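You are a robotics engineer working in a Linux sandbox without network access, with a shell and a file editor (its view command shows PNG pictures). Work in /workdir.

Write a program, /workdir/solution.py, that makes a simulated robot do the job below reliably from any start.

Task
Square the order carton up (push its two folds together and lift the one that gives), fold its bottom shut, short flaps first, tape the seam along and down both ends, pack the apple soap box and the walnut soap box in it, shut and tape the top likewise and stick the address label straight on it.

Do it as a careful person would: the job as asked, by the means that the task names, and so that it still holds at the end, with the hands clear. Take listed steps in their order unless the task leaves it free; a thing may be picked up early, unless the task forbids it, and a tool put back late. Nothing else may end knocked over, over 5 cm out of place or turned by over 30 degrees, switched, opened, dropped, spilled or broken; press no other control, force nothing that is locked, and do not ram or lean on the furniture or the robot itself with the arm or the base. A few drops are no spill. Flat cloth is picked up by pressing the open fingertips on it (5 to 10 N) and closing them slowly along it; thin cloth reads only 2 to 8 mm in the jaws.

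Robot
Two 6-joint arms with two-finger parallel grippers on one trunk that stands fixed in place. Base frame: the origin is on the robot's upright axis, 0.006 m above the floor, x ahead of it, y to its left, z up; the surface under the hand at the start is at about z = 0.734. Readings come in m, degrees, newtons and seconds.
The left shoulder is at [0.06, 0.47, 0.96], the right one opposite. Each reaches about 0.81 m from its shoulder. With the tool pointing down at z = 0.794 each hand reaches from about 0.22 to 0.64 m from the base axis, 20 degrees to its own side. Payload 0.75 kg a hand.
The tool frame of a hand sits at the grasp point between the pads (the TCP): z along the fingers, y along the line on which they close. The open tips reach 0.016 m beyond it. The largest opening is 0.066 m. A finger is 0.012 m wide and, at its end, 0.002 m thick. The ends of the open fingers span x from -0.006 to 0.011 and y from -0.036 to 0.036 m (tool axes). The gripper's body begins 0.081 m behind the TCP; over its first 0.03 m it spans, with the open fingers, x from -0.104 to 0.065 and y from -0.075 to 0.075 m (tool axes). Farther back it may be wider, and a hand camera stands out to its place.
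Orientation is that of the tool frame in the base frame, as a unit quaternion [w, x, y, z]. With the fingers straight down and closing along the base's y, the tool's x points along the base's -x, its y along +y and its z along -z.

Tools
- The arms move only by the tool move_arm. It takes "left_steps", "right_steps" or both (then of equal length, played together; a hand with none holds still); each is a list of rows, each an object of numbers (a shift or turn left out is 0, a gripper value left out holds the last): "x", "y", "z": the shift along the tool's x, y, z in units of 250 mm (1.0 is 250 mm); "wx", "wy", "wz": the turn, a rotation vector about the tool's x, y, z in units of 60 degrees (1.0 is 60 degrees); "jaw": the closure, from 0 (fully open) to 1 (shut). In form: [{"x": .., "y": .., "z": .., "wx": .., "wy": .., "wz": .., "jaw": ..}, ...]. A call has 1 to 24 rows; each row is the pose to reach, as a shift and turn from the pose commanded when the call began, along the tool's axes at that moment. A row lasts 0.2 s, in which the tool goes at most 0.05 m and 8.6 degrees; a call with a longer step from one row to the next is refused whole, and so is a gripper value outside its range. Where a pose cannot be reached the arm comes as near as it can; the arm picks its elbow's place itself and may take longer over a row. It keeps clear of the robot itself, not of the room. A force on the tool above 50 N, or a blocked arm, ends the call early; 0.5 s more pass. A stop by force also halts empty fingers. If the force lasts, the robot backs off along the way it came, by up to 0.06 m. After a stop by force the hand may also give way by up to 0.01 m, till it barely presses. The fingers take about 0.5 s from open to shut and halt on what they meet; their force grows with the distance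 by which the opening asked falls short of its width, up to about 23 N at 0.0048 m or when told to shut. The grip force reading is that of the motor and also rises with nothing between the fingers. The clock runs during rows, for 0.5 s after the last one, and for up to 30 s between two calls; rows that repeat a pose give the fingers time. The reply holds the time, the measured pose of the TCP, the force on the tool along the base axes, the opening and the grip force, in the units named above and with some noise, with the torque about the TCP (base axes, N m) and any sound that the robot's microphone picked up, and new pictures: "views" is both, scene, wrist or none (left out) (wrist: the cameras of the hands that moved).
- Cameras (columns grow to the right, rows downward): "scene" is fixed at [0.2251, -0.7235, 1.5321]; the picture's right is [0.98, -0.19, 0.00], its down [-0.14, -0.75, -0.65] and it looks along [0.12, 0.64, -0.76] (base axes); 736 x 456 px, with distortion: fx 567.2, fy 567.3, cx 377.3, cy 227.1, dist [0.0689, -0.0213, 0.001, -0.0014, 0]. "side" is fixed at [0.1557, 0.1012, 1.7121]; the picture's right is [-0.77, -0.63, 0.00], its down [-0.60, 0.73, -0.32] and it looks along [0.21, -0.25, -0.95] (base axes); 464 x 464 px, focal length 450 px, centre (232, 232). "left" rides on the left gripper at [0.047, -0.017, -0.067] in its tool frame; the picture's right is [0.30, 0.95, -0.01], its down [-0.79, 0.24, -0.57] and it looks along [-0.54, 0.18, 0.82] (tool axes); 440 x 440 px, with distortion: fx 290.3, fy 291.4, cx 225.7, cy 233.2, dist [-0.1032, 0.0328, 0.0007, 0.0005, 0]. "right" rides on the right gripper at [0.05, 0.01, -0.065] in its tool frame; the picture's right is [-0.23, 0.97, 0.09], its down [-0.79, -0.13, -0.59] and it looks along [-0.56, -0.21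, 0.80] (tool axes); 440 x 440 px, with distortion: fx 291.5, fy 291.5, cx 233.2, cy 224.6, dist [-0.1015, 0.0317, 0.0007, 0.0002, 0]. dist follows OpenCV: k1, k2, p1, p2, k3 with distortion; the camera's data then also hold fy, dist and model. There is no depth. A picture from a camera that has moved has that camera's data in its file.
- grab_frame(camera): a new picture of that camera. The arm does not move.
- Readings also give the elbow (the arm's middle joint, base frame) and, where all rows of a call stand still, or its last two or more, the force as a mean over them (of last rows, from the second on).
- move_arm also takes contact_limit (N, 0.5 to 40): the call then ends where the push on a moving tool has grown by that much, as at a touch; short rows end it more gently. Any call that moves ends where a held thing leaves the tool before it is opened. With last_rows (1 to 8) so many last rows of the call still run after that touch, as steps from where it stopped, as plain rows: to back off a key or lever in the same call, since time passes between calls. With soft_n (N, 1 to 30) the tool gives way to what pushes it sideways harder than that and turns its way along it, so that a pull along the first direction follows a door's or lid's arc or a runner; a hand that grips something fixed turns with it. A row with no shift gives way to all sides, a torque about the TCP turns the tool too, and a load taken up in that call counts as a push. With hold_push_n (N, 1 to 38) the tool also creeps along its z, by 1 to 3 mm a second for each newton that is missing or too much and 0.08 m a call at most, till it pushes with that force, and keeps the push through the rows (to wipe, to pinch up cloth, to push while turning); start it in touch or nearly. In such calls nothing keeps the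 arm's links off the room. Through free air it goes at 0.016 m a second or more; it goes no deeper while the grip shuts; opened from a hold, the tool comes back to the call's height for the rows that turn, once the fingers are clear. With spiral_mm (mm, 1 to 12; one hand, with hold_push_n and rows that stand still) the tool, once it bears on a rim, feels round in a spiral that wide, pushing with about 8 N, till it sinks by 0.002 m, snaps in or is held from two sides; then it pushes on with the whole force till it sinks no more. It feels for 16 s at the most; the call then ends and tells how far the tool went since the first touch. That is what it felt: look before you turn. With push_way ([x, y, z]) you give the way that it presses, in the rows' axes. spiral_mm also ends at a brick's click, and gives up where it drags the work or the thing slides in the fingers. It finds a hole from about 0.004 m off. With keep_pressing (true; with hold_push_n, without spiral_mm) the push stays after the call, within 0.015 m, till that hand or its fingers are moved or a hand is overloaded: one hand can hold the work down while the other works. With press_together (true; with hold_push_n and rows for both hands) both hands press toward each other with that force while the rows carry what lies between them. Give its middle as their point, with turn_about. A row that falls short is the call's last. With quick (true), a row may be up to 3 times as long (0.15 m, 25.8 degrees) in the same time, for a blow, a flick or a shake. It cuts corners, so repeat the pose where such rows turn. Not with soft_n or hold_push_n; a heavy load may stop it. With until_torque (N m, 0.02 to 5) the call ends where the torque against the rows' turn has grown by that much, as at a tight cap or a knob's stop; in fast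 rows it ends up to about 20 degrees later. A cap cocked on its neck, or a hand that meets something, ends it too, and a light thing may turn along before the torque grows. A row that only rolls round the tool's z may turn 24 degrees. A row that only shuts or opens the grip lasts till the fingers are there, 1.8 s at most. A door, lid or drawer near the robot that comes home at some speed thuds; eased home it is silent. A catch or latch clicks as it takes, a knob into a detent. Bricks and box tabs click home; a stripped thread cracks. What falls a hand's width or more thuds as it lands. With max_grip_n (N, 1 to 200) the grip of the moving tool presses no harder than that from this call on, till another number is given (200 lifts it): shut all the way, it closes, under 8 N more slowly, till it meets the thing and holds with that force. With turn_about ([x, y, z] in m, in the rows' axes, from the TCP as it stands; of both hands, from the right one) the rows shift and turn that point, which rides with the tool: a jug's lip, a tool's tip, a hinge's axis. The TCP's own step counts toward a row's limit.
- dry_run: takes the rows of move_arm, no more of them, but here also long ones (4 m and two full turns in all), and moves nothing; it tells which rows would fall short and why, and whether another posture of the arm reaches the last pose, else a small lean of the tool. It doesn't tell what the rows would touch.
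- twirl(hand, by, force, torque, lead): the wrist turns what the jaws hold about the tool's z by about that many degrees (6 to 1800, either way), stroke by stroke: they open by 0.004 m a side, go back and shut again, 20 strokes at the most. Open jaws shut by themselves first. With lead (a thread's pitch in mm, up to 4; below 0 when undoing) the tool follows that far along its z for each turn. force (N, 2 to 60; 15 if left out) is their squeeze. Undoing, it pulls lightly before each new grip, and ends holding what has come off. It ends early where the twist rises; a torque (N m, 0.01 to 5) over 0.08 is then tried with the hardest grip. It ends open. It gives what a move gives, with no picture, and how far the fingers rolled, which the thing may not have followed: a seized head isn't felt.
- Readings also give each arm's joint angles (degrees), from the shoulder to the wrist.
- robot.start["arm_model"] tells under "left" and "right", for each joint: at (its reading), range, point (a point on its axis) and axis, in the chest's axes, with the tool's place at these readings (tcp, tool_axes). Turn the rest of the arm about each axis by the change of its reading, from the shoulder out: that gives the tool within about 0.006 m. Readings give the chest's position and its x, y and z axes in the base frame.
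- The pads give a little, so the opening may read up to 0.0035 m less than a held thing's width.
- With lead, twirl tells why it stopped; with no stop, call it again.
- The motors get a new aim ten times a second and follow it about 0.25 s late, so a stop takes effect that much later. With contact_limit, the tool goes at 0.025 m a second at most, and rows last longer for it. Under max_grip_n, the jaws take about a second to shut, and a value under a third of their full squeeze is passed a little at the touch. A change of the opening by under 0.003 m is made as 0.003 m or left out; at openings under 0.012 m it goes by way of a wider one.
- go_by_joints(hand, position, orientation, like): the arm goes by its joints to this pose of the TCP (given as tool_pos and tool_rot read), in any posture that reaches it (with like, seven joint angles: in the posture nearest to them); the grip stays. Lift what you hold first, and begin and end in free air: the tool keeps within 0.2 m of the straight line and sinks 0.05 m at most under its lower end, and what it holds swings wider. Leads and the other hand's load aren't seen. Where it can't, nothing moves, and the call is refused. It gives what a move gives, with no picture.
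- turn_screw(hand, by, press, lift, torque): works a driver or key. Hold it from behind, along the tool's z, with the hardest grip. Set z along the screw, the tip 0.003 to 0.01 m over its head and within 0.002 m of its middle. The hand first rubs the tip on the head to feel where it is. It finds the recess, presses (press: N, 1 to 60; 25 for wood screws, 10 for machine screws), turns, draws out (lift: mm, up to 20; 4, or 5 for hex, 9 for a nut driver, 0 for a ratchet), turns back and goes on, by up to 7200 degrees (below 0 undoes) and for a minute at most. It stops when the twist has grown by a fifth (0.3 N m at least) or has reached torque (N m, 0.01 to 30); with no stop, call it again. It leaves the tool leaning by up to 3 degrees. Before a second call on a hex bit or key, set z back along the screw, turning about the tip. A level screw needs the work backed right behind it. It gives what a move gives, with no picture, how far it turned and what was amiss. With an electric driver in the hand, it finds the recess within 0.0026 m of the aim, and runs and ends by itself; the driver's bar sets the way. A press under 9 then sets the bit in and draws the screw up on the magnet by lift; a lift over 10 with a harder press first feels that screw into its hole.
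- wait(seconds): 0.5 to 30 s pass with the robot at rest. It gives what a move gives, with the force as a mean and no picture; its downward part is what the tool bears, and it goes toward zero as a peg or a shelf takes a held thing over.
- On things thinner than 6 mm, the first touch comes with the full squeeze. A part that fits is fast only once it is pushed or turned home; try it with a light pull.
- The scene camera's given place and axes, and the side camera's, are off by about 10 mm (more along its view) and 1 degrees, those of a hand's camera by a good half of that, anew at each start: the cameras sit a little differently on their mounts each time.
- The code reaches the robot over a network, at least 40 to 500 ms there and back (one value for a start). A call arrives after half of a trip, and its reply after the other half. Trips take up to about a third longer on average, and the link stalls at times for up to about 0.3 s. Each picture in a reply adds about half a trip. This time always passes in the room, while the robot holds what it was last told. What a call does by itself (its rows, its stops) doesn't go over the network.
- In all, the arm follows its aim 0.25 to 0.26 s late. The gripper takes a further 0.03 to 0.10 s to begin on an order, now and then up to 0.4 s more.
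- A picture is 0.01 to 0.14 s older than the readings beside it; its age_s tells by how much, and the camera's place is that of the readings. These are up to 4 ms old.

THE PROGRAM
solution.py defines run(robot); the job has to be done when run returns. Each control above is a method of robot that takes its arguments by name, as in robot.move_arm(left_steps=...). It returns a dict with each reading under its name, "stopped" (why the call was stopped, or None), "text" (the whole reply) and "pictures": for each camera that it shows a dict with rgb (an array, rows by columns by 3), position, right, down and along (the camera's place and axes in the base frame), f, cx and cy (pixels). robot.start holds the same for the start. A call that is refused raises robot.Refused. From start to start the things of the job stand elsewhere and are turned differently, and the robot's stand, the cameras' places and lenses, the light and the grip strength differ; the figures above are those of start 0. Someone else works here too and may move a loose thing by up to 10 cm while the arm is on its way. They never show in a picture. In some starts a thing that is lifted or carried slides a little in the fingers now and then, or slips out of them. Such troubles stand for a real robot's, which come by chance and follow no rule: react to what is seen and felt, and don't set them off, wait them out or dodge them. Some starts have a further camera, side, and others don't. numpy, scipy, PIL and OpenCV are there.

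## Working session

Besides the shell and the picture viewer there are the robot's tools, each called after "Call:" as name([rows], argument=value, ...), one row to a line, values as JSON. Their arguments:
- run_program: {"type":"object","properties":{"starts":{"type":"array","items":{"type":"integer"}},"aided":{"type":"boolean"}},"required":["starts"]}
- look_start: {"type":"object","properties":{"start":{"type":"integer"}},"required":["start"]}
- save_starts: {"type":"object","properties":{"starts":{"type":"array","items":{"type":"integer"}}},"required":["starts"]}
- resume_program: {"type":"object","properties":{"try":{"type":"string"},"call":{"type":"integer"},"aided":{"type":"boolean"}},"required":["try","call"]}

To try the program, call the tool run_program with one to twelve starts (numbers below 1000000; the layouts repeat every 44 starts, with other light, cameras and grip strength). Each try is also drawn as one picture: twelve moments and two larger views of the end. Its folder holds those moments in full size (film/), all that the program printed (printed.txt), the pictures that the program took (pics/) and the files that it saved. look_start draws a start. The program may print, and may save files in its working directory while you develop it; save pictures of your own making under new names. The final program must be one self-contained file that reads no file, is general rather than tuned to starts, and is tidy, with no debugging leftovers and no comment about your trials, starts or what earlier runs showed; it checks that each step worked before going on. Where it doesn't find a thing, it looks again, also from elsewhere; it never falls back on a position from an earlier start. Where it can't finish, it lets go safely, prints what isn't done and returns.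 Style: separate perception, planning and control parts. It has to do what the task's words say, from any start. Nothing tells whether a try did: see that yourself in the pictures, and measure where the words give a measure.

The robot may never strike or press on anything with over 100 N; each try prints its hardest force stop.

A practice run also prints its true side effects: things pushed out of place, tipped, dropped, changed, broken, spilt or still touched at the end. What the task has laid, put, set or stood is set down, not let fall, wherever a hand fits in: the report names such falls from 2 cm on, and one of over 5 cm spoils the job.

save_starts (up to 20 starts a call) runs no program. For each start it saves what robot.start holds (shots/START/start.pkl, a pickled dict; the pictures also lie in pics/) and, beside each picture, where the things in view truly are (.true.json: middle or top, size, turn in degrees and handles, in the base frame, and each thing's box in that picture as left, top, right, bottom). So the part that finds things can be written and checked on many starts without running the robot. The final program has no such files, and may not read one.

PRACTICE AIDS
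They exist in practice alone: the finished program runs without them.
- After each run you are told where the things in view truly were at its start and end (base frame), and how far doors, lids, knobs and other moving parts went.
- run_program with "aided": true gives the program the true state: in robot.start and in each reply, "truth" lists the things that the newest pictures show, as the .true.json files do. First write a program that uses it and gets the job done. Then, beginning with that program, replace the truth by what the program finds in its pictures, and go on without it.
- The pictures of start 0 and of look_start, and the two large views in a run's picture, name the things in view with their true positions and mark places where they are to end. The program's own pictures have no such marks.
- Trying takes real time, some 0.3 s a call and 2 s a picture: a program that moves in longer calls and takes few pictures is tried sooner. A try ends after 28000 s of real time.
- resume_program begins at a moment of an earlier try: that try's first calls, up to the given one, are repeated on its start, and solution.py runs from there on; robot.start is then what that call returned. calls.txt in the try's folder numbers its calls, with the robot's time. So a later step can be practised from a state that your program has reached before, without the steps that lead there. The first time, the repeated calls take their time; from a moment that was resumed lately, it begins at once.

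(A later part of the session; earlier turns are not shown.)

View /workdir/pics/m0.png

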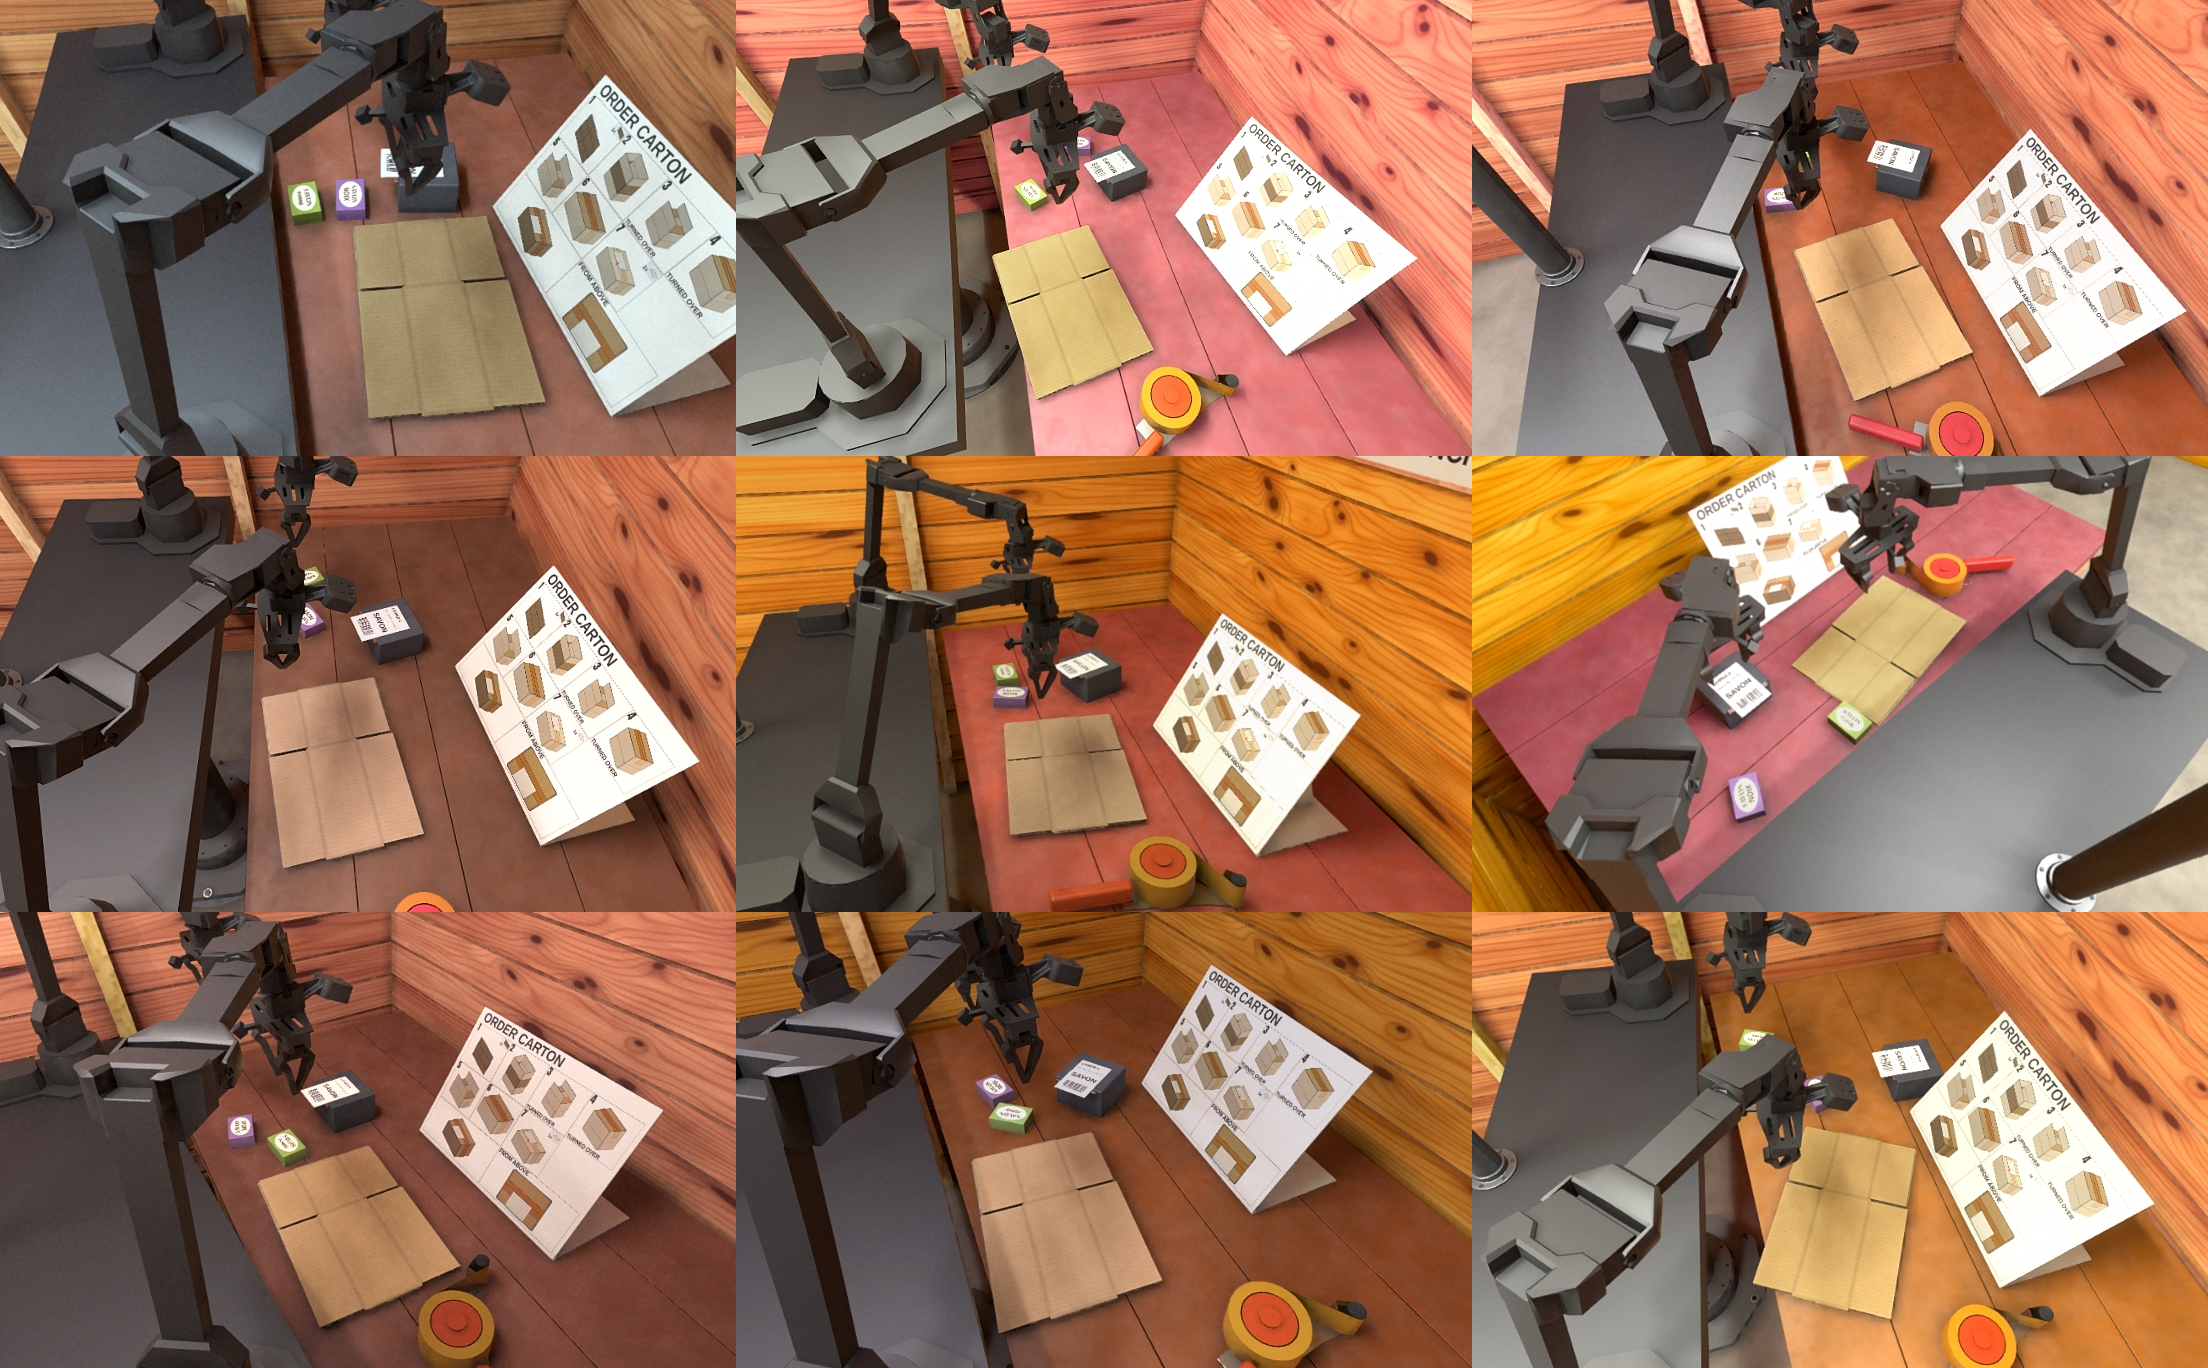

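View /workdir/pics/m1.png

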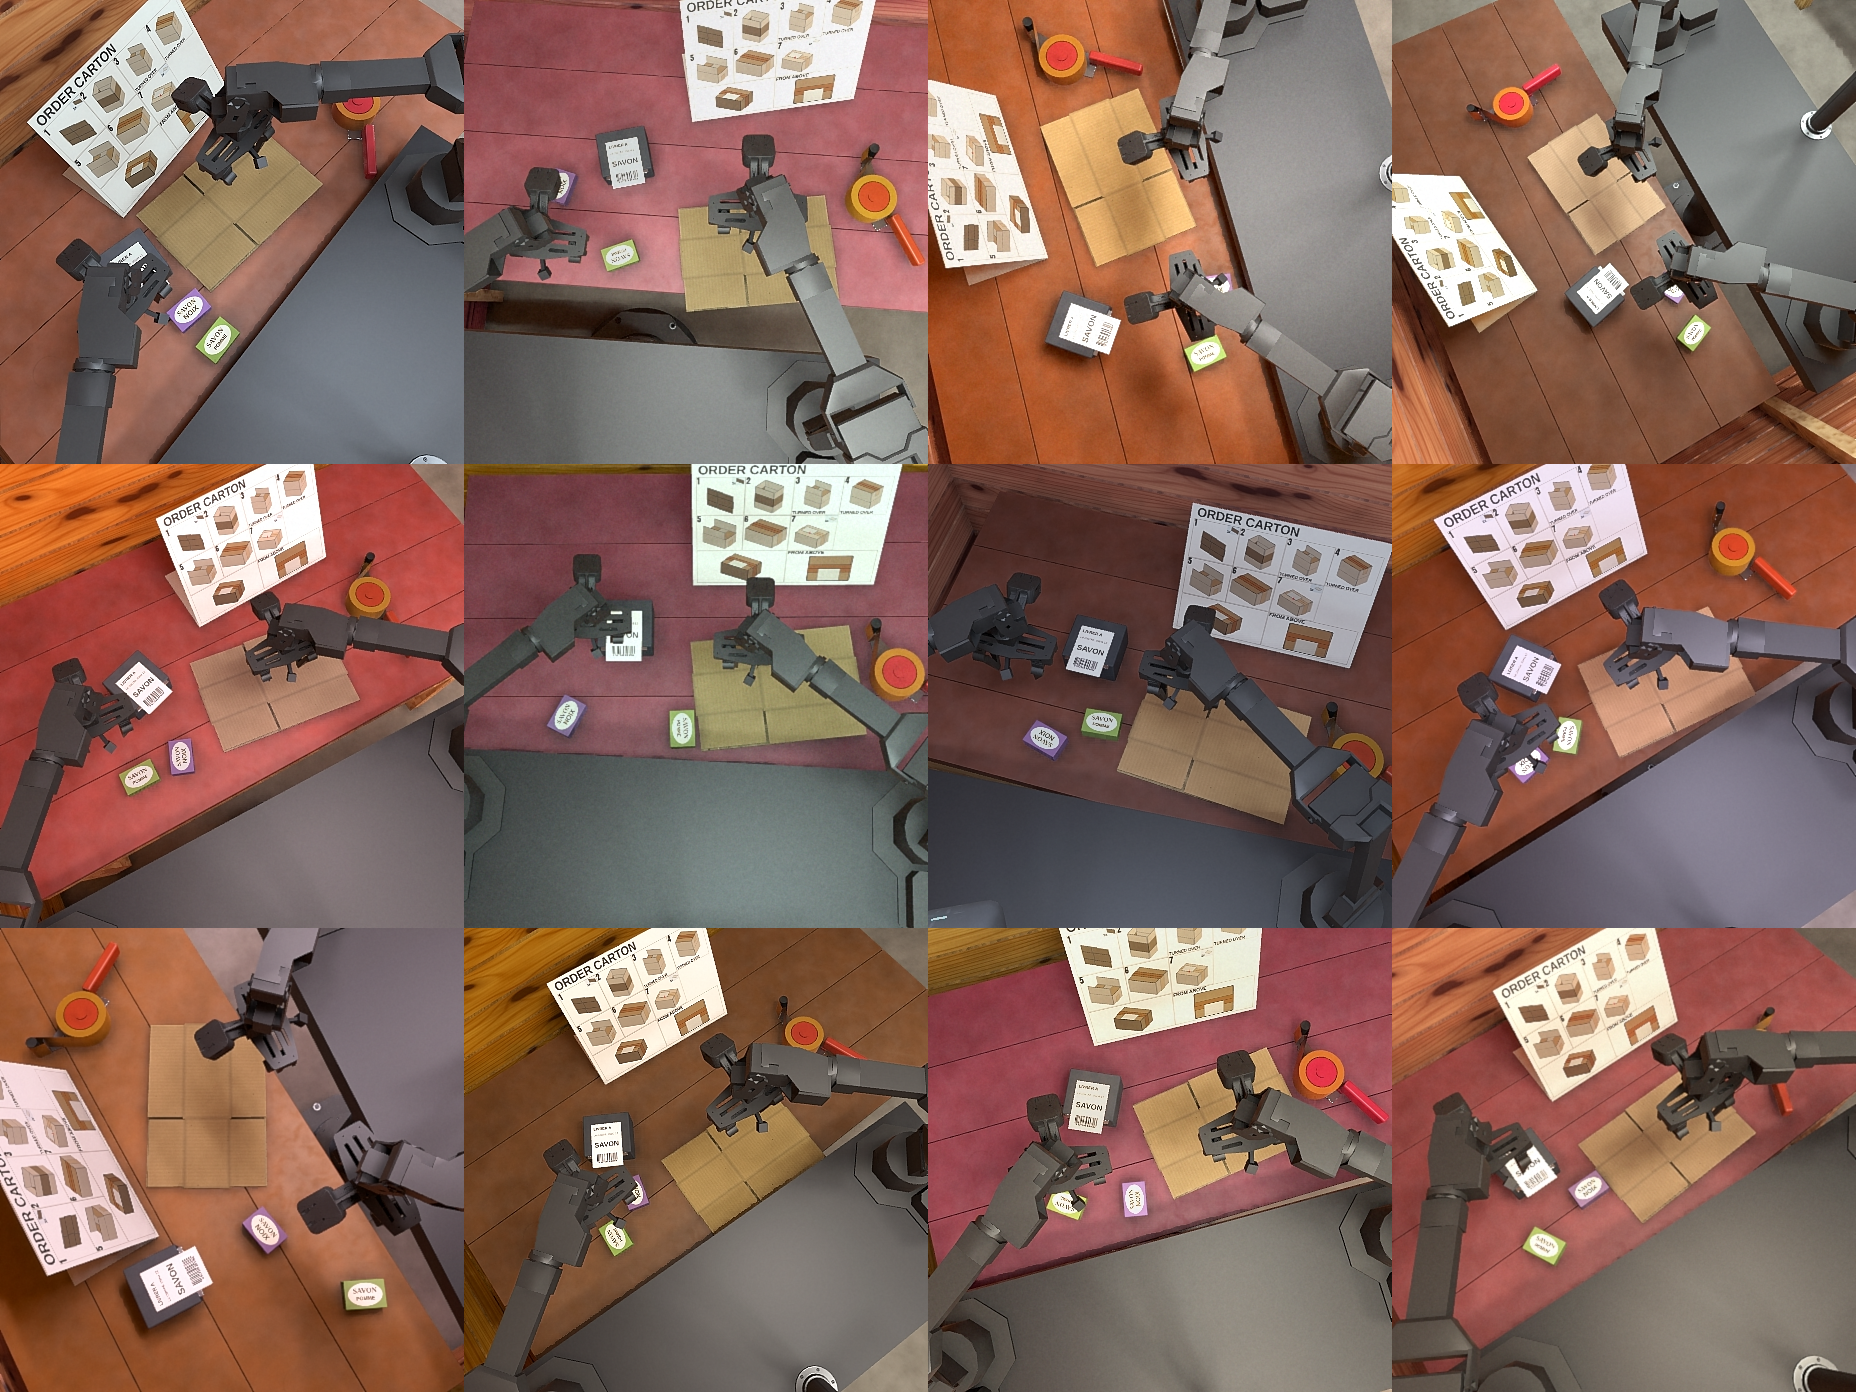

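Call:
save_starts(starts=[20,21,22,23,24,25,26,27,28,29,30,31,32,33,34,35,36,37,38,39])

```text
shots/20: start.pkl, pics/000_scene.true.json, pics/000_right.true.json, pics/000_left.true.json, pics/000_side.true.json
shots/21: start.pkl, pics/000_scene.true.json, pics/000_right.true.json, pics/000_left.true.json, pics/000_side.true.json
shots/22: start.pkl, pics/000_scene.true.json, pics/000_right.true.json, pics/000_left.true.json, pics/000_side.true.json
shots/23: start.pkl, pics/000_scene.true.json, pics/000_right.true.json, pics/000_left.true.json, pics/000_side.true.json
shots/24: start.pkl, pics/000_scene.true.json, pics/000_right.true.json, pics/000_left.true.json, pics/000_side.true.json
shots/25: start.pkl, pics/000_scene.true.json, pics/000_right.true.json, pics/000_left.true.json, pics/000_side.true.json
shots/26: start.pkl, pics/000_scene.true.json, pics/000_right.true.json, pics/000_left.true.json, pics/000_side.true.json
shots/27: start.pkl, pics/000_scene.true.json, pics/000_right.true.json, pics/000_left.true.json, pics/000_side.true.json
shots/28: start.pkl, pics/000_scene.true.json, pics/000_right.true.json, pics/000_left.true.json, pics/000_side.true.json
shots/29: start.pkl, pics/000_scene.true.json, pics/000_right.true.json, pics/000_left.true.json, pics/000_side.true.json
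shots/30: start.pkl, pics/000_scene.true.json, pics/000_right.true.json, pics/000_left.true.json, pics/000_side.true.json
shots/31: start.pkl, pics/000_scene.true.json, pics/000_right.true.json, pics/000_left.true.json, pics/000_side.true.json
shots/32: start.pkl, pics/000_scene.true.json, pics/000_right.true.json, pics/000_left.true.json, pics/000_side.true.json
shots/33: start.pkl, pics/000_scene.true.json, pics/000_right.true.json, pics/000_left.true.json, pics/000_side.true.json
shots/34: start.pkl, pics/000_scene.true.json, pics/000_right.true.json, pics/000_left.true.json, pics/000_side.true.json
shots/35: start.pkl, pics/000_scene.true.json, pics/000_right.true.json, pics/000_left.true.json, pics/000_side.true.json
shots/36: start.pkl, pics/000_scene.true.json, pics/000_right.true.json, pics/000_left.true.json, pics/000_side.true.json
shots/37: start.pkl, pics/000_scene.true.json, pics/000_right.true.json, pics/000_left.true.json, pics/000_side.true.json
shots/38: start.pkl, pics/000_scene.true.json, pics/000_right.true.json, pics/000_left.true.json, pics/000_side.true.json
shots/39: start.pkl, pics/000_scene.true.json, pics/000_right.true.json, pics/000_left.true.json, pics/000_side.true.json
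```

```bash
mkdir -p /workdir/dev; cd /workdir; cat > dev/base0.py <<'EOF'
import numpy as np, pickle, time
from scipy.spatial.transform import Rotation as Rot, Slerp
np.set_printoptions(precision=4, suppress=True, linewidth=200)
def unit(v):
    v=np.asarray(v,float); return v/np.linalg.norm(v)
def q2R(q): return Rot.from_quat([q[1],q[2],q[3],q[0]]).as_matrix()
def R2q(R):
    q=Rot.from_matrix(R).as_quat(); return [q[3],q[0],q[1],q[2]]
def frame(z,y):
    z=unit(z); y=np.asarray(y,float); y=unit(y-z*(y@z)); return np.column_stack([np.cross(y,z),y,z])
class Ctl:
    def __init__(s,robot):
        s.r=robot; s.last=robot.start
        s.cmd={h:s.pose(h) for h in('left','right')}
    def pose(s,h): return np.array(s.last[h+'_tool_pos']),q2R(s.last[h+'_tool_rot'])
    def go(s,h,p,R=None,jaw=None,step=0.04,**kw):
        p0,R0=s.cmd[h]; p=np.array(p,float); R=R0 if R is None else R
        rv=Rot.from_matrix(R0.T@R).as_rotvec()
        n=int(max(1,np.ceil(np.linalg.norm(p-p0)/step),np.ceil(np.degrees(np.linalg.norm(rv))/8)))
        path=[(p0+(p-p0)*k/n,R0@Rot.from_rotvec(rv*k/n).as_matrix()) for k in range(1,n+1)]
        for i in range(0,n,24):
            a,A=s.cmd[h]; rows=[]
            for q,Q in path[i:i+24]:
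                d=A.T@(q-a)/.25; w=np.degrees(Rot.from_matrix(A.T@Q).as_rotvec())/60
                row=dict(zip(('x','y','z','wx','wy','wz'),map(float,[*d,*w])))
                if jaw is not None: row['jaw']=jaw
                rows.append(row)
            s.last=s.r.move_arm(**{h+'_steps':rows},**kw); s.cmd[h]=(q,Q)
        pm,Rm=s.pose(h)
        print(h,'cmd',p,'err',pm-p,np.degrees(Rot.from_matrix(Rm@R.T).as_rotvec()).round(1),s.last['stopped'],s.last[h+'_wrist_force'],s.last[h+'_joint angles'],s.last['clock'])
        return s.last
EOF
cat dev/base0.py > solution.py; cat >> solution.py <<'EOF'
def run(robot):
    import os,sys
    print([a for a in dir(robot) if not a.startswith('_')])
    c=Ctl(robot)
    D=frame([0,0,-1],[0,1,0])
    t=time.time()
    r=c.go('right',[0.42,-0.50,0.98],D); print(r['text']); print(r.keys())
    r=robot.grab_frame(camera='right'); print(r['text'],r.keys()); print(r.get('truth'))
    r=c.go('right',[0.47,-0.40,0.84],D); robot.grab_frame(camera='right')
    r=c.go('right',[0.42,-0.47,0.84],D); robot.grab_frame(camera='right')
    r=c.go('right',[0.47,-0.40,0.84],frame([0,0,-1],[1,0,0])); robot.grab_frame(camera='right')
    r=c.go('right',[0.47,-0.40,0.84],D)
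    r=c.go('right',[0.45,-0.38,0.84],frame([0,0,-1],[-1,0,0])); robot.grab_frame(camera='right')
    r=c.go('right',[0.47,-0.30,1.0],D)
    for y in (-0.3,-0.2,-0.1):
      for z in (0.99,0.92):
        r=c.go('right',[0.62+(z-0.99)*.4,y,z],frame([1,0.2,0.1],[0,1,0])); robot.grab_frame(camera='right')
    robot.grab_frame(camera='scene'); robot.grab_frame(camera='side')
    print(time.time()-t)
EOF
```

```text
(no output)
```

```bash
cd /workdir; cat > dev/u.py <<'EOF'
import numpy as np, cv2, json, pickle, glob
np.set_printoptions(precision=4, suppress=True, linewidth=200)
def K(c): return np.array([[c['f'],0,c['cx']],[0,c.get('fy',c['f']),c['cy']],[0,0,1.]])
def ray(c,uv):
    n=cv2.undistortPoints(np.array(uv,float).reshape(-1,1,2),K(c),np.array(c.get('dist',[0]*5),float)).reshape(-1,2)
    return n[:,:1]*np.array(c['right'])+n[:,1:]*np.array(c['down'])+np.array(c['along'])
def onz(c,uv,z):
    d=ray(c,uv); p=np.array(c['position']); return p+d*((z-p[2])/d[:,2:])
def truth(s):
    th={}
    for f in glob.glob(f'/workdir/shots/{s}/pics/*.true.json'):
        for t in json.load(open(f))['things']: th[t['name']]=t
    return th
def start(s): return pickle.load(open(f'/workdir/shots/{s}/start.pkl','rb'))
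EOF
cd dev; python3 -c "
from u import *
d=start(0); print(onz(d['pictures']['side'],[[357,110],[370,170]],0.77))
for s in range(40):
    t=truth(s); d=start(s)
    f=lambda n:(t[n]['centre'][:2],t[n]['yaw']) if n in t else None
    print(s,t['order carton']['foot_top_z'][0],f('order carton'),'gun',f('red tape gun'),t.get('red tape gun',{}).get('handles'),'leaf',f('carton leaflet'),'lab',f('address label'),d['pictures']['scene']['position'].round(2),d['pictures']['side']['position'].round(2),[n for n in t if 'carton' not in n and 'soap' not in n and 'label' not in n and 'gun' not in n])
"
```

```text
[[ 0.3242 -0.5862  0.77  ]
 [ 0.2092 -0.4703  0.77  ]]
0 0.734 ([0.43, -0.149], -96.0) gun None None leaf None lab ([0.444, 0.044], -102.0) [ 0.23 -0.72  1.53] [0.16 0.1  1.71] []
1 0.73 ([0.388, -0.271], -81.0) gun None None leaf None lab ([0.585, -0.018], -75.0) [ 0.35 -0.81  1.59] [ 0.26 -0.21  1.81] []
2 0.739 ([0.387, -0.109], -83.0) gun None None leaf None lab ([0.539, 0.149], -124.0) [ 0.21 -0.61  1.64] [0.39 0.2  2.16] []
3 0.737 ([0.403, -0.085], -82.0) gun None None leaf None lab ([0.533, 0.14], -75.0) [ 0.42 -0.59  1.59] [0.51 0.22 1.8 ] []
4 0.741 ([0.444, -0.098], -96.0) gun None None leaf None lab ([0.542, 0.126], -69.0) [ 0.22 -1.16  1.55] [0.13 0.1  1.76] []
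5 0.734 ([0.353, -0.108], -81.0) gun ([0.387, -0.478], 54.0) [[0.346, -0.564, 0.763]] leaf ([0.709, -0.186], -87.0) lab ([0.446, 0.16], -87.0) [-0.08  0.35  1.63] [ 0.01 -0.03  2.12] []
6 0.742 ([0.386, -0.133], -97.0) gun None None leaf None lab ([0.511, 0.099], -94.0) [ 0.1  -0.76  1.45] [-0.14 -0.19  2.05] []
7 0.748 ([0.35, -0.126], -96.0) gun None None leaf None lab ([0.511, 0.066], -55.0) [ 0.21 -0.72  1.44] [0.17 0.02 1.73] []
8 0.741 ([0.473, -0.081], -113.0) gun None None leaf None lab ([0.638, 0.167], -87.0) [ 0.33 -0.56  1.61] [0.54 0.2  1.79] []
9 0.744 ([0.3, -0.119], -89.0) gun None None leaf None lab ([0.518, 0.086], -118.0) [ 0.31 -0.76  1.48] [0.14 0.06 1.76] []
10 0.743 ([0.397, -0.128], -81.0) gun None None leaf None lab ([0.508, 0.094], -114.0) [ 0.79 -0.57  1.46] [ 0.24 -0.    1.76] []
11 0.736 ([0.363, -0.004], -84.0) gun None None leaf None lab ([0.46, 0.245], -86.0) [ 0.26 -0.68  1.4 ] [0.06 0.25 1.71] []
12 0.73 ([0.419, -0.273], -76.0) gun ([0.433, -0.607], -27.0) [[0.342, -0.579, 0.759]] leaf ([0.744, -0.47], -88.0) lab ([0.602, 0.031], -81.0) [-0.37 -1.02  2.15] [ 0.06 -0.17  1.76] []
13 0.743 ([0.421, -0.025], -93.0) gun None None leaf None lab ([0.583, 0.276], -97.0) [0.01 0.61 1.84] [ 0.34 -0.01  1.74] []
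14 0.734 ([0.32, -0.17], -76.0) gun None None leaf None lab ([0.553, -0.005], -83.0) [ 0.2  -0.74  1.56] [ 0.08 -0.13  1.76] []
15 0.747 ([0.42, -0.177], -99.0) gun None None leaf None lab ([0.457, 0.184], -95.0) [ 0.22 -0.85  1.38] [0.24 0.14 1.76] []
16 0.733 ([0.352, -0.201], -92.0) gun None None leaf None lab ([0.535, 0.058], -100.0) [ 0.21 -1.15  1.61] [ 0.15 -0.    1.77] []
17 0.737 ([0.428, -0.178], -93.0) gun None None leaf None lab ([0.583, 0.079], -94.0) [-0.03 -0.85  1.79] [0.11 0.27 2.04] []
18 0.74 ([0.282, -0.131], -73.0) gun None None leaf None lab ([0.47, 0.073], -66.0) [-0.02  0.37  1.57] [-0.06 -0.    2.07] []
19 0.731 ([0.421, -0.115], -71.0) gun None None leaf ([0.809, -0.079], -102.0) lab ([0.484, 0.128], -99.0) [0.25 0.49 1.64] [-0.02 -0.05  2.08] []
20 0.742 ([0.266, -0.207], -90.0) gun ([0.379, -0.553], -25.0) [[0.287, -0.529, 0.771]] leaf ([0.689, -0.345], -97.0) lab ([0.526, 0.08], -111.0) [ 0.17 -0.81  1.49] [-0.06 -0.33  2.09] []
21 0.73 ([0.362, -0.169], -95.0) gun ([0.392, -0.602], -18.0) [[0.298, -0.59, 0.759]] leaf ([0.722, -0.31], -92.0) lab ([0.587, 0.05], -86.0) [0.79 0.34 1.54] [0.12 0.09 1.75] []
22 0.743 ([0.409, -0.08], -82.0) gun None None leaf None lab ([0.55, 0.186], -93.0) [-0.01 -0.77  1.79] [ 0.73 -0.02  1.74] []
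23 0.737 ([0.412, -0.203], -92.0) gun None None leaf None lab ([0.55, 0.067], -93.0) [ 0.2  -0.85  1.41] [0.04 0.07 2.08] []
24 0.739 ([0.346, -0.158], -89.0) gun None None leaf None lab ([0.579, 0.07], -106.0) [ 0.14 -0.83  1.37] [ 0.09 -0.11  1.78] []
25 0.737 ([0.402, -0.102], -78.0) gun None None leaf None lab ([0.538, 0.143], -97.0) [ 0.23 -0.72  1.5 ] [ 0.09 -0.43  2.09] []Traceback (most recent call last):
  File "<string>", line 7, in <module>
    print(s,t['order carton']['foot_top_z'][0],f('order carton'),'gun',f('red tape gun'),t.get('red tape gun',{}).get('handles'),'leaf',f('carton leaflet'),'lab',f('address label'),d['pictures']['scene']['position'].round(2),d['pictures']['side']['position'].round(2),[n for n in t if 'carton' not in n and 'soap' not in n and 'label' not in n and 'gun' not in n])
            ~^^^^^^^^^^^^^^^^
KeyError: 'order carton'
```

```bash
cd /workdir; cat dev/base0.py > solution.py; cat >> solution.py <<'EOF'
def run(robot):
    print([a for a in dir(robot) if not a.startswith('_')])
    c=Ctl(robot)
    D=frame([0,0,-1],[0,1,0])
    t=time.time()
    r=c.go('right',[0.42,-0.50,0.98],D); print(r['text']); print(r.keys())
    r=robot.grab_frame(camera='right'); print(r['text'],r.keys()); print([t for t in r.get('truth') if 'carton' not in t['name']])
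    # gun of start 5: centre .387,-.478 ; nose near .51,-.39
    r=c.go('right',[0.44,-0.43,0.84],D); robot.grab_frame(camera='right')
    r=c.go('right',[0.45,-0.36,0.80],D); robot.grab_frame(camera='right')
    r=c.go('right',[0.43,-0.38,0.81],frame([0,0,-1],[1,0,0])); robot.grab_frame(camera='right')
    r=c.go('right',[0.43,-0.36,0.79],frame([0.3,-.3,-1],[1,1,0])); robot.grab_frame(camera='right')
    r=c.go('right',[0.47,-0.42,0.86],D)
    r=c.go('right',[0.52,-0.46,0.82],frame([0,0,-1],[-1,0,0])); robot.grab_frame(camera='right')
    r=c.go('right',[0.47,-0.30,1.0],D)
    for y in (-0.3,-0.2,-0.1):
      for z in (0.95,0.87):
        r=c.go('right',[0.62+(z-0.95)*.4,y,z],frame([1,0.2,-0.9],[0,1,0])); robot.grab_frame(camera='right')
    robot.grab_frame(camera='scene'); robot.grab_frame(camera='side')
    print(time.time()-t)
EOF
```

```text
(no output)
```

Call:
run_program(starts=[5], aided=true)

```text
start 5: the program ran to its end; ended at 38 s after 28 calls; force stops 0; side effects: none; picture: runs/003_start5/film.png
truly, at the start (base frame, m): order carton middle [0.353, -0.108, 0.736], turned -81.0 degrees; apple soap box middle [0.256, 0.023, 0.749], turned -175.0 degrees; order carton inside top [0.309, -0.114, 0.812], turned -81.0 degrees; walnut soap box middle [0.271, 0.278, 0.749], turned -24.0 degrees; address label middle [0.446, 0.16, 0.809], turned -87.0 degrees; label feeder middle [0.472, 0.161, 0.771], turned -87.0 degrees; order carton left wall middle [0.348, -0.073, 0.742], turned to 2.0 degrees (shut 90.0, open 0.0); order carton left bottom flap middle [0.264, -0.086, 0.742], turned to 0.0 degrees (shut 90.0, open 0.0); order carton front bottom flap middle [0.266, -0.121, 0.736], turned to 0.0 degrees (shut 90.0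, open 0.0); order carton left top flap middle [0.432, -0.06, 0.742], turned to 0.0 degrees (shut 90.0, open 0.0); order carton front top flap middle [0.441, -0.094, 0.736], turned to 0.0 degrees (shut 90.0, open 0.0); order carton back wall middle [0.376, -0.256, 0.745], turned to 178.0 degrees (shut 90.0, open 0.0); order carton back bottom flap middle [0.288, -0.269, 0.745], turned to 0.0 degrees (shut 90.0, open 0.0); order carton back top flap middle [0.464, -0.242, 0.745], turned to 0.0 degrees (shut 90.0, open 0.0); carton leaflet middle [0.709, -0.186, 0.866], turned -87.0 degrees; red tape gun middle [0.387, -0.478, 0.763], turned 54.0 degrees
truly, at the end (base frame, m): order carton middle [0.353, -0.108, 0.736], turned -81.0 degrees; apple soap box middle [0.256, 0.023, 0.749], turned -175.0 degrees; order carton inside top [0.309, -0.114, 0.812], turned -81.0 degrees; walnut soap box middle [0.271, 0.278, 0.749], turned -24.0 degrees; address label middle [0.446, 0.16, 0.809], turned -87.0 degrees; carton leaflet middle [0.709, -0.186, 0.866], turned -87.0 degrees; order carton front top flap middle [0.441, -0.094, 0.736], turned to 0.0 degrees (shut 90.0, open 0.0); order carton left top flap middle [0.432, -0.06, 0.742], turned to 0.0 degrees (shut 90.0, open 0.0); order carton back top flap middle [0.464, -0.242, 0.745], turned to 0.0 degrees (shut 90.0, open 0.0); label feeder middle [0.472, 0.161, 0.771], turned -87.0 degrees; order carton left wall middle [0.348, -0.073, 0.742], turned to 2.0 degrees (shut 90.0, open 0.0); order carton back wall middle [0.376, -0.256, 0.745], turned to 178.0 degrees (shut 90.0, open 0.0); order carton left bottom flap middle [0.264, -0.086, 0.742], turned to 0.0 degrees (shut 90.0, open 0.0); order carton front bottom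 flap middle [0.266, -0.121, 0.736], turned to 0.0 degrees (shut 90.0, open 0.0); order carton back bottom flap middle [0.288, -0.269, 0.745], turned to 0.0 degrees (shut 90.0, open 0.0); red tape gun middle [0.385, -0.485, 0.763], turned 52.0 degrees
truly, parts that move: order carton left wall turns from 90 (shut) to 0 (open) degrees: 2 at the start, 2 to 2 on the way, 2 at the end; order carton left bottom flap turns from 90 (shut) to 0 (open) degrees: 0 at the start, 0 to 0 on the way, 0 at the end; order carton front bottom flap turns from 90 (shut) to 0 (open) degrees: 0 at the start, 0 to 0 on the way, 0 at the end; order carton left top flap turns from 90 (shut) to 0 (open) degrees: 0 at the start, 0 to 0 on the way, 0 at the end; order carton front top flap turns from 90 (shut) to 0 (open) degrees: 0 at the start, 0 to 0 on the way, 0 at the end; order carton back wall turns from 90 (shut) to 0 (open) degrees: 178 at the start, 178 to 178 on the way, 178 at the end; order carton back bottom flap turns from 90 (shut) to 0 (open) degrees: 0 at the start, 0 to 0 on the way, 0 at the end; order carton back top flap turns from 90 (shut) to 0 (open) degrees: 0 at the start, 0 to 0 on the way, 0 at the end
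t soap box', 'centre': [0.271, 0.278, 0.749], 'size': [0.08, 0.054, 0.03], 'yaw': -24.0, 'tilt': 0, 'foot_top_z': [0.734, 0.764]}, {'name': 'address label', 'centre': [0.446, 0.16, 0.809], 'size': [0.076, 0.114, 0.0], 'yaw': -87.0, 'tilt': 0, 'foot_top_z': [0.808, 0.81]}, {'name': 'red tape gun', 'centre': [0.387, -0.478, 0.763], 'size': [0.307, 0.125, 0.058], 'yaw': 54.0, 'tilt': 0, 'foot_top_z': [0.734, 0.792], 'handles': [[0.346, -0.564, 0.763]]}, {'name': 'label feeder', 'centre': [0.472, 0.161, 0.771], 'size': [0.12, 0.118, 0.075], 'yaw': -87.0, 'tilt': 0, 'foot_top_z': [0.734, 0.809]}]
right cmd [ 0.44 -0.43  0.84] err [ 0.0013 -0.0021  0.0005] [ 0.8 -0.1  0.2] None [0.3, -1.3, 2.7] [5.3, 17.7, 0.0, 110.9, 1.0, 51.3, 4.4] 4.9
right cmd [ 0.45 -0.36  0.8 ] err [-0.0029 -0.0004  0.003 ] [0.6 0.3 0.2] None [-4.7, -1.8, 5.4] [15.5, 25.3, 0.0, 107.3, 0.9, 47.6, 14.6] 6.9
right cmd [ 0.43 -0.38  0.81] err [-0.0017  0.0047 -0.0042] [0.5 0.6 0.2] None [5.5, 2.2, -3.3] [14.1, 22.0, 0.0, 112.4, 0.9, 46.0, 103.2] 10.7
right cmd [ 0.43 -0.36  0.79] err [0.0021 0.0028 0.004 ] [ 1.  -0.3 -0.3] None [2.0, 0.6, 2.2] [27.6, 22.7, 0.0, 118.9, -37.3, 36.5, 103.0] 13.4
right cmd [ 0.47 -0.42  0.86] err [-0.0023  0.001   0.0006] [0.9 0.  0. ] None [-6.0, -0.5, -0.9] [6.7, 19.8, 0.0, 102.8, 1.1, 57.3, 6.1] 16.3
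right cmd [ 0.52 -0.46  0.82] err [-0.0034  0.0036 -0.0007] [ 0.8  0.3 -0.3] None [-6.9, -0.5, 0.5] [1.3, 31.6, 0.0, 91.9, 1.0, 56.9, -88.9] 19.5
right cmd [ 0.47 -0.3   1.  ] err [ 0.     -0.0024 -0.0091] [0.  1.4 0.2] None [0.9, 0.6, -2.8] [22.0, 18.1, 0.0, 78.8, 0.5, 84.4, 21.7] 23.4
right cmd [ 0.62 -0.3   0.95] err [-0.0022  0.0012  0.0017] [0.7 0.2 0.1] None [0.1, -0.3, 2.2] [18.8, 21.6, 0.0, 94.7, -18.5, 16.2, 30.8] 25.7
right cmd [ 0.588 -0.3    0.87 ] err [0.0023 0.001  0.0056] [ 1.3 -0.1 -0.8] None [0.7, 1.4, 1.5] [20.2, 25.5, 0.0, 105.9, -89.3, 6.5, 104.2] 27.7
right cmd [ 0.62 -0.2   0.95] err [-0.0023 -0.0009 -0.0004] [0.4 0.4 0.1] None [-6.9, -4.3, -0.2] [30.1, 28.9, 0.0, 82.9, -33.6, 25.1, 51.5] 30.0
right cmd [ 0.588 -0.2    0.87 ] err [0.0004 0.0016 0.0066] [ 1.  -0.1 -0.6] None [0.3, 0.1, 2.6] [32.3, 31.7, 0.0, 94.3, -65.9, 17.0, 87.7] 31.9
right cmd [ 0.62 -0.1   0.95] err [-0.0039 -0.0026 -0.001 ] [0.3 0.2 0.1] None [-7.1, -6.5, 0.5] [39.4, 40.2, 0.0, 63.2, -35.2, 37.2, 56.5] 34.2
right cmd [ 0.588 -0.1    0.87 ] err [ 0.0043 -0.0001  0.0072] [ 0.7  0.  -0.5] None [1.7, 0.5, 2.6] [41.4, 42.1, 0.0, 74.4, -51.3, 28.7, 76.8] 36.1
37.80499601364136
```

```bash
cd /workdir; ls runs/003_start5 runs/003_start5/*; head -c 2500 runs/003_start5/printed.txt; cat > dev/mont.py <<'EOF'
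import sys,glob
from PIL import Image, ImageDraw
# mont.py out cols scale files...
out,cols,sc=sys.argv[1],int(sys.argv[2]),float(sys.argv[3]); fs=sys.argv[4:]
ims=[]
for f in fs:
    crop=None
    if '@' in f: f,c=f.split('@'); crop=tuple(map(int,c.split(',')))
    im=Image.open(f).convert('RGB')
    if crop: im=im.crop(crop)
    im=im.resize((int(im.width*sc),int(im.height*sc)),Image.LANCZOS); ImageDraw.Draw(im).text((3,3),'/'.join(f.split('/')[-3::2]),fill=(0,255,255)); ims.append(im)
w=max(i.width for i in ims);h=max(i.height for i in ims)
W=Image.new('RGB',(w*min(cols,len(ims)),h*((len(ims)+cols-1)//cols)))
for k,i in enumerate(ims): W.paste(i,(w*(k%cols),h*(k//cols)))
W.save('/workdir/pics/'+out+'.png')
EOF
python3 dev/mont.py a 3 1.4 $(ls runs/003_start5/pics/*right.png | head -7 | tail -6); python3 dev/mont.py b 3 1.4 $(ls runs/003_start5/pics/*right.png | tail -6)
```

```text
runs/003_start5/calls.txt
runs/003_start5/film.png
runs/003_start5/printed.txt
runs/003_start5/solution.py

runs/003_start5:
calls.txt
film
film.png
pics
printed.txt
solution.py

runs/003_start5/film:
00_0s.png
01_5s.png
02_5s.png
03_11s.png
04_16s.png
05_23s.png
06_23s.png
07_30s.png
08_36s.png
09_37s.png
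10_37s.png
11_38s.png

runs/003_start5/pics:
000_left.json
000_left.png
000_right.json
000_right.png
000_scene.json
000_scene.png
000_side.json
000_side.png
002_right.json
002_right.png
004_right.json
004_right.png
007_right.json
007_right.png
010_right.json
010_right.png
012_right.json
012_right.png
016_right.json
016_right.png
020_right.json
020_right.png
022_right.json
022_right.png
025_right.json
025_right.png
027_right.json
027_right.png
029_right.json
029_right.png
032_right.json
032_right.png
033_scene.json
033_scene.png
034_side.json
034_side.png
['Refused', 'start']
right cmd [ 0.42 -0.5   0.98] err [-0.0046  0.0013 -0.0017] [0.5 0.6 0. ] None [-5.2, 0.3, -1.5] [-4.9, 2.0, 0.0, 103.4, 0.4, 75.3, -5.0] 2.8
clock: 2.8
left_tool_pos: [0.3712, 0.1907, 0.9998]
left_tool_rot: [-0.006, 0.002, 1.0, 0.005]
left_wrist_force: [0.0, -0.2, 0.6]
left_ft_torque: [0.02, -0.02, 0.03]
left_finger_gap: 0.0659
left_gripper_force: 0.1
left_joint angles: [41.9, 12.7, 0.0, 85.0, 0.0, 83.2, 41.7]
left_elbow: [0.152, 0.3869, 1.2399]
right_tool_pos: [0.4154, -0.4987, 0.9783]
right_tool_rot: [-0.005, 0.0, 1.0, 0.004]
right_wrist_force: [-5.2, 0.3, -1.5]
right_ft_torque: [-0.07, 0.15, 0.02]
right_finger_gap: 0.0659
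right_gripper_force: 0.1
right_joint angles: [-4.9, 2.0, 0.0, 103.4, 0.4, 75.3, -5.0]
right_elbow: [0.1298, -0.476, 1.258]
right joints allow a turn about the tool's z of: [180.0, -170.0]
chest position: [-0.0, 0.0001, 0.96]
chest axes: [[1.0, 0.0, 0.0], [0.0, 1.0, 0.0], [0.0, 0.0, 1.0]]
dict_keys(['stopped', 'text', 'clock', 'left_tool_pos', 'left_tool_rot', 'left_wrist_force', 'left_ft_torque', 'left_finger_gap', 'left_gripper_force', 'left_joint angles', 'left_elbow', 'right_tool_pos', 'right_tool_rot', 'right_wrist_force', 'right_ft_torque', 'right_finger_gap', 'right_gripper_force', 'right_joint angles', 'right_elbow', "right joints allow a turn about the tool's z of", 'chest position', 'chest axes', 'truth', 'pictures'])
taken dict_keys(['stopped', 'text', 'taken', 'truth', 'pictures'])
[{'name': 'apple soap box', 'centre': [0.256, 0.023, 0.749], 'size': [0.08, 0.054, 0.03], 'yaw': -175.0, 'tilt': 0, 'foot_top_z': [0.734, 0.764]}, {'name': 'walnut soap box', 'centre': [0.271, 0.278, 0.749], 'size': [0.08, 0.054, 0.03], 'yaw': -24.0, 'tilt': 0, 'foot_top_z': [0.734, 0.764]}, {'name': 'address label', 'centre': [0.446, 0.16, 0.809], 'size': [0.076, 0.114, 0.0], 'yaw': -87.0, 'tilt': 0, 'foot_top_z': [0.808, 0.81]}, {'name': 'red tape gun', 'centre': [0.387, -0.478, 0.763], 'size': [0.307, 0.125, 0.058], 'yaw': 54.0, 'tilt': 0, 'foot_top_z': [0.734, 0.792], 'handles': [[0.346, -0.564, 0.763]]}, {'name': 'label feeder', 'centre': [0.472, 0.161, 0.771], 'size': [0.12, 0.118, 0.075], 'yaw': -87.0, 'tilt': 0, 'foot_top_z': [0.734, 0.809]}]
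right cmd [ 0.44 -0.43  0.84] err [ 0.0013 -0.0021  0.0005] [ 0.8 -0.1  0.2] None [0.3, -1.3, 2.7] [5.3, 17.7, 0.0, 110.9, 1.0, 51.3, 4.4] 4.9
right cmd [ 0.45 -0.36  0.8 ] err [-0.0029 -0.0004  0.003 ] [0.6 0.3 0.2] None [-4.7, -1.8, 5.4] [15.5, 25.3, 0.0, 107.3, 0.9, 47.6, 14.6
```

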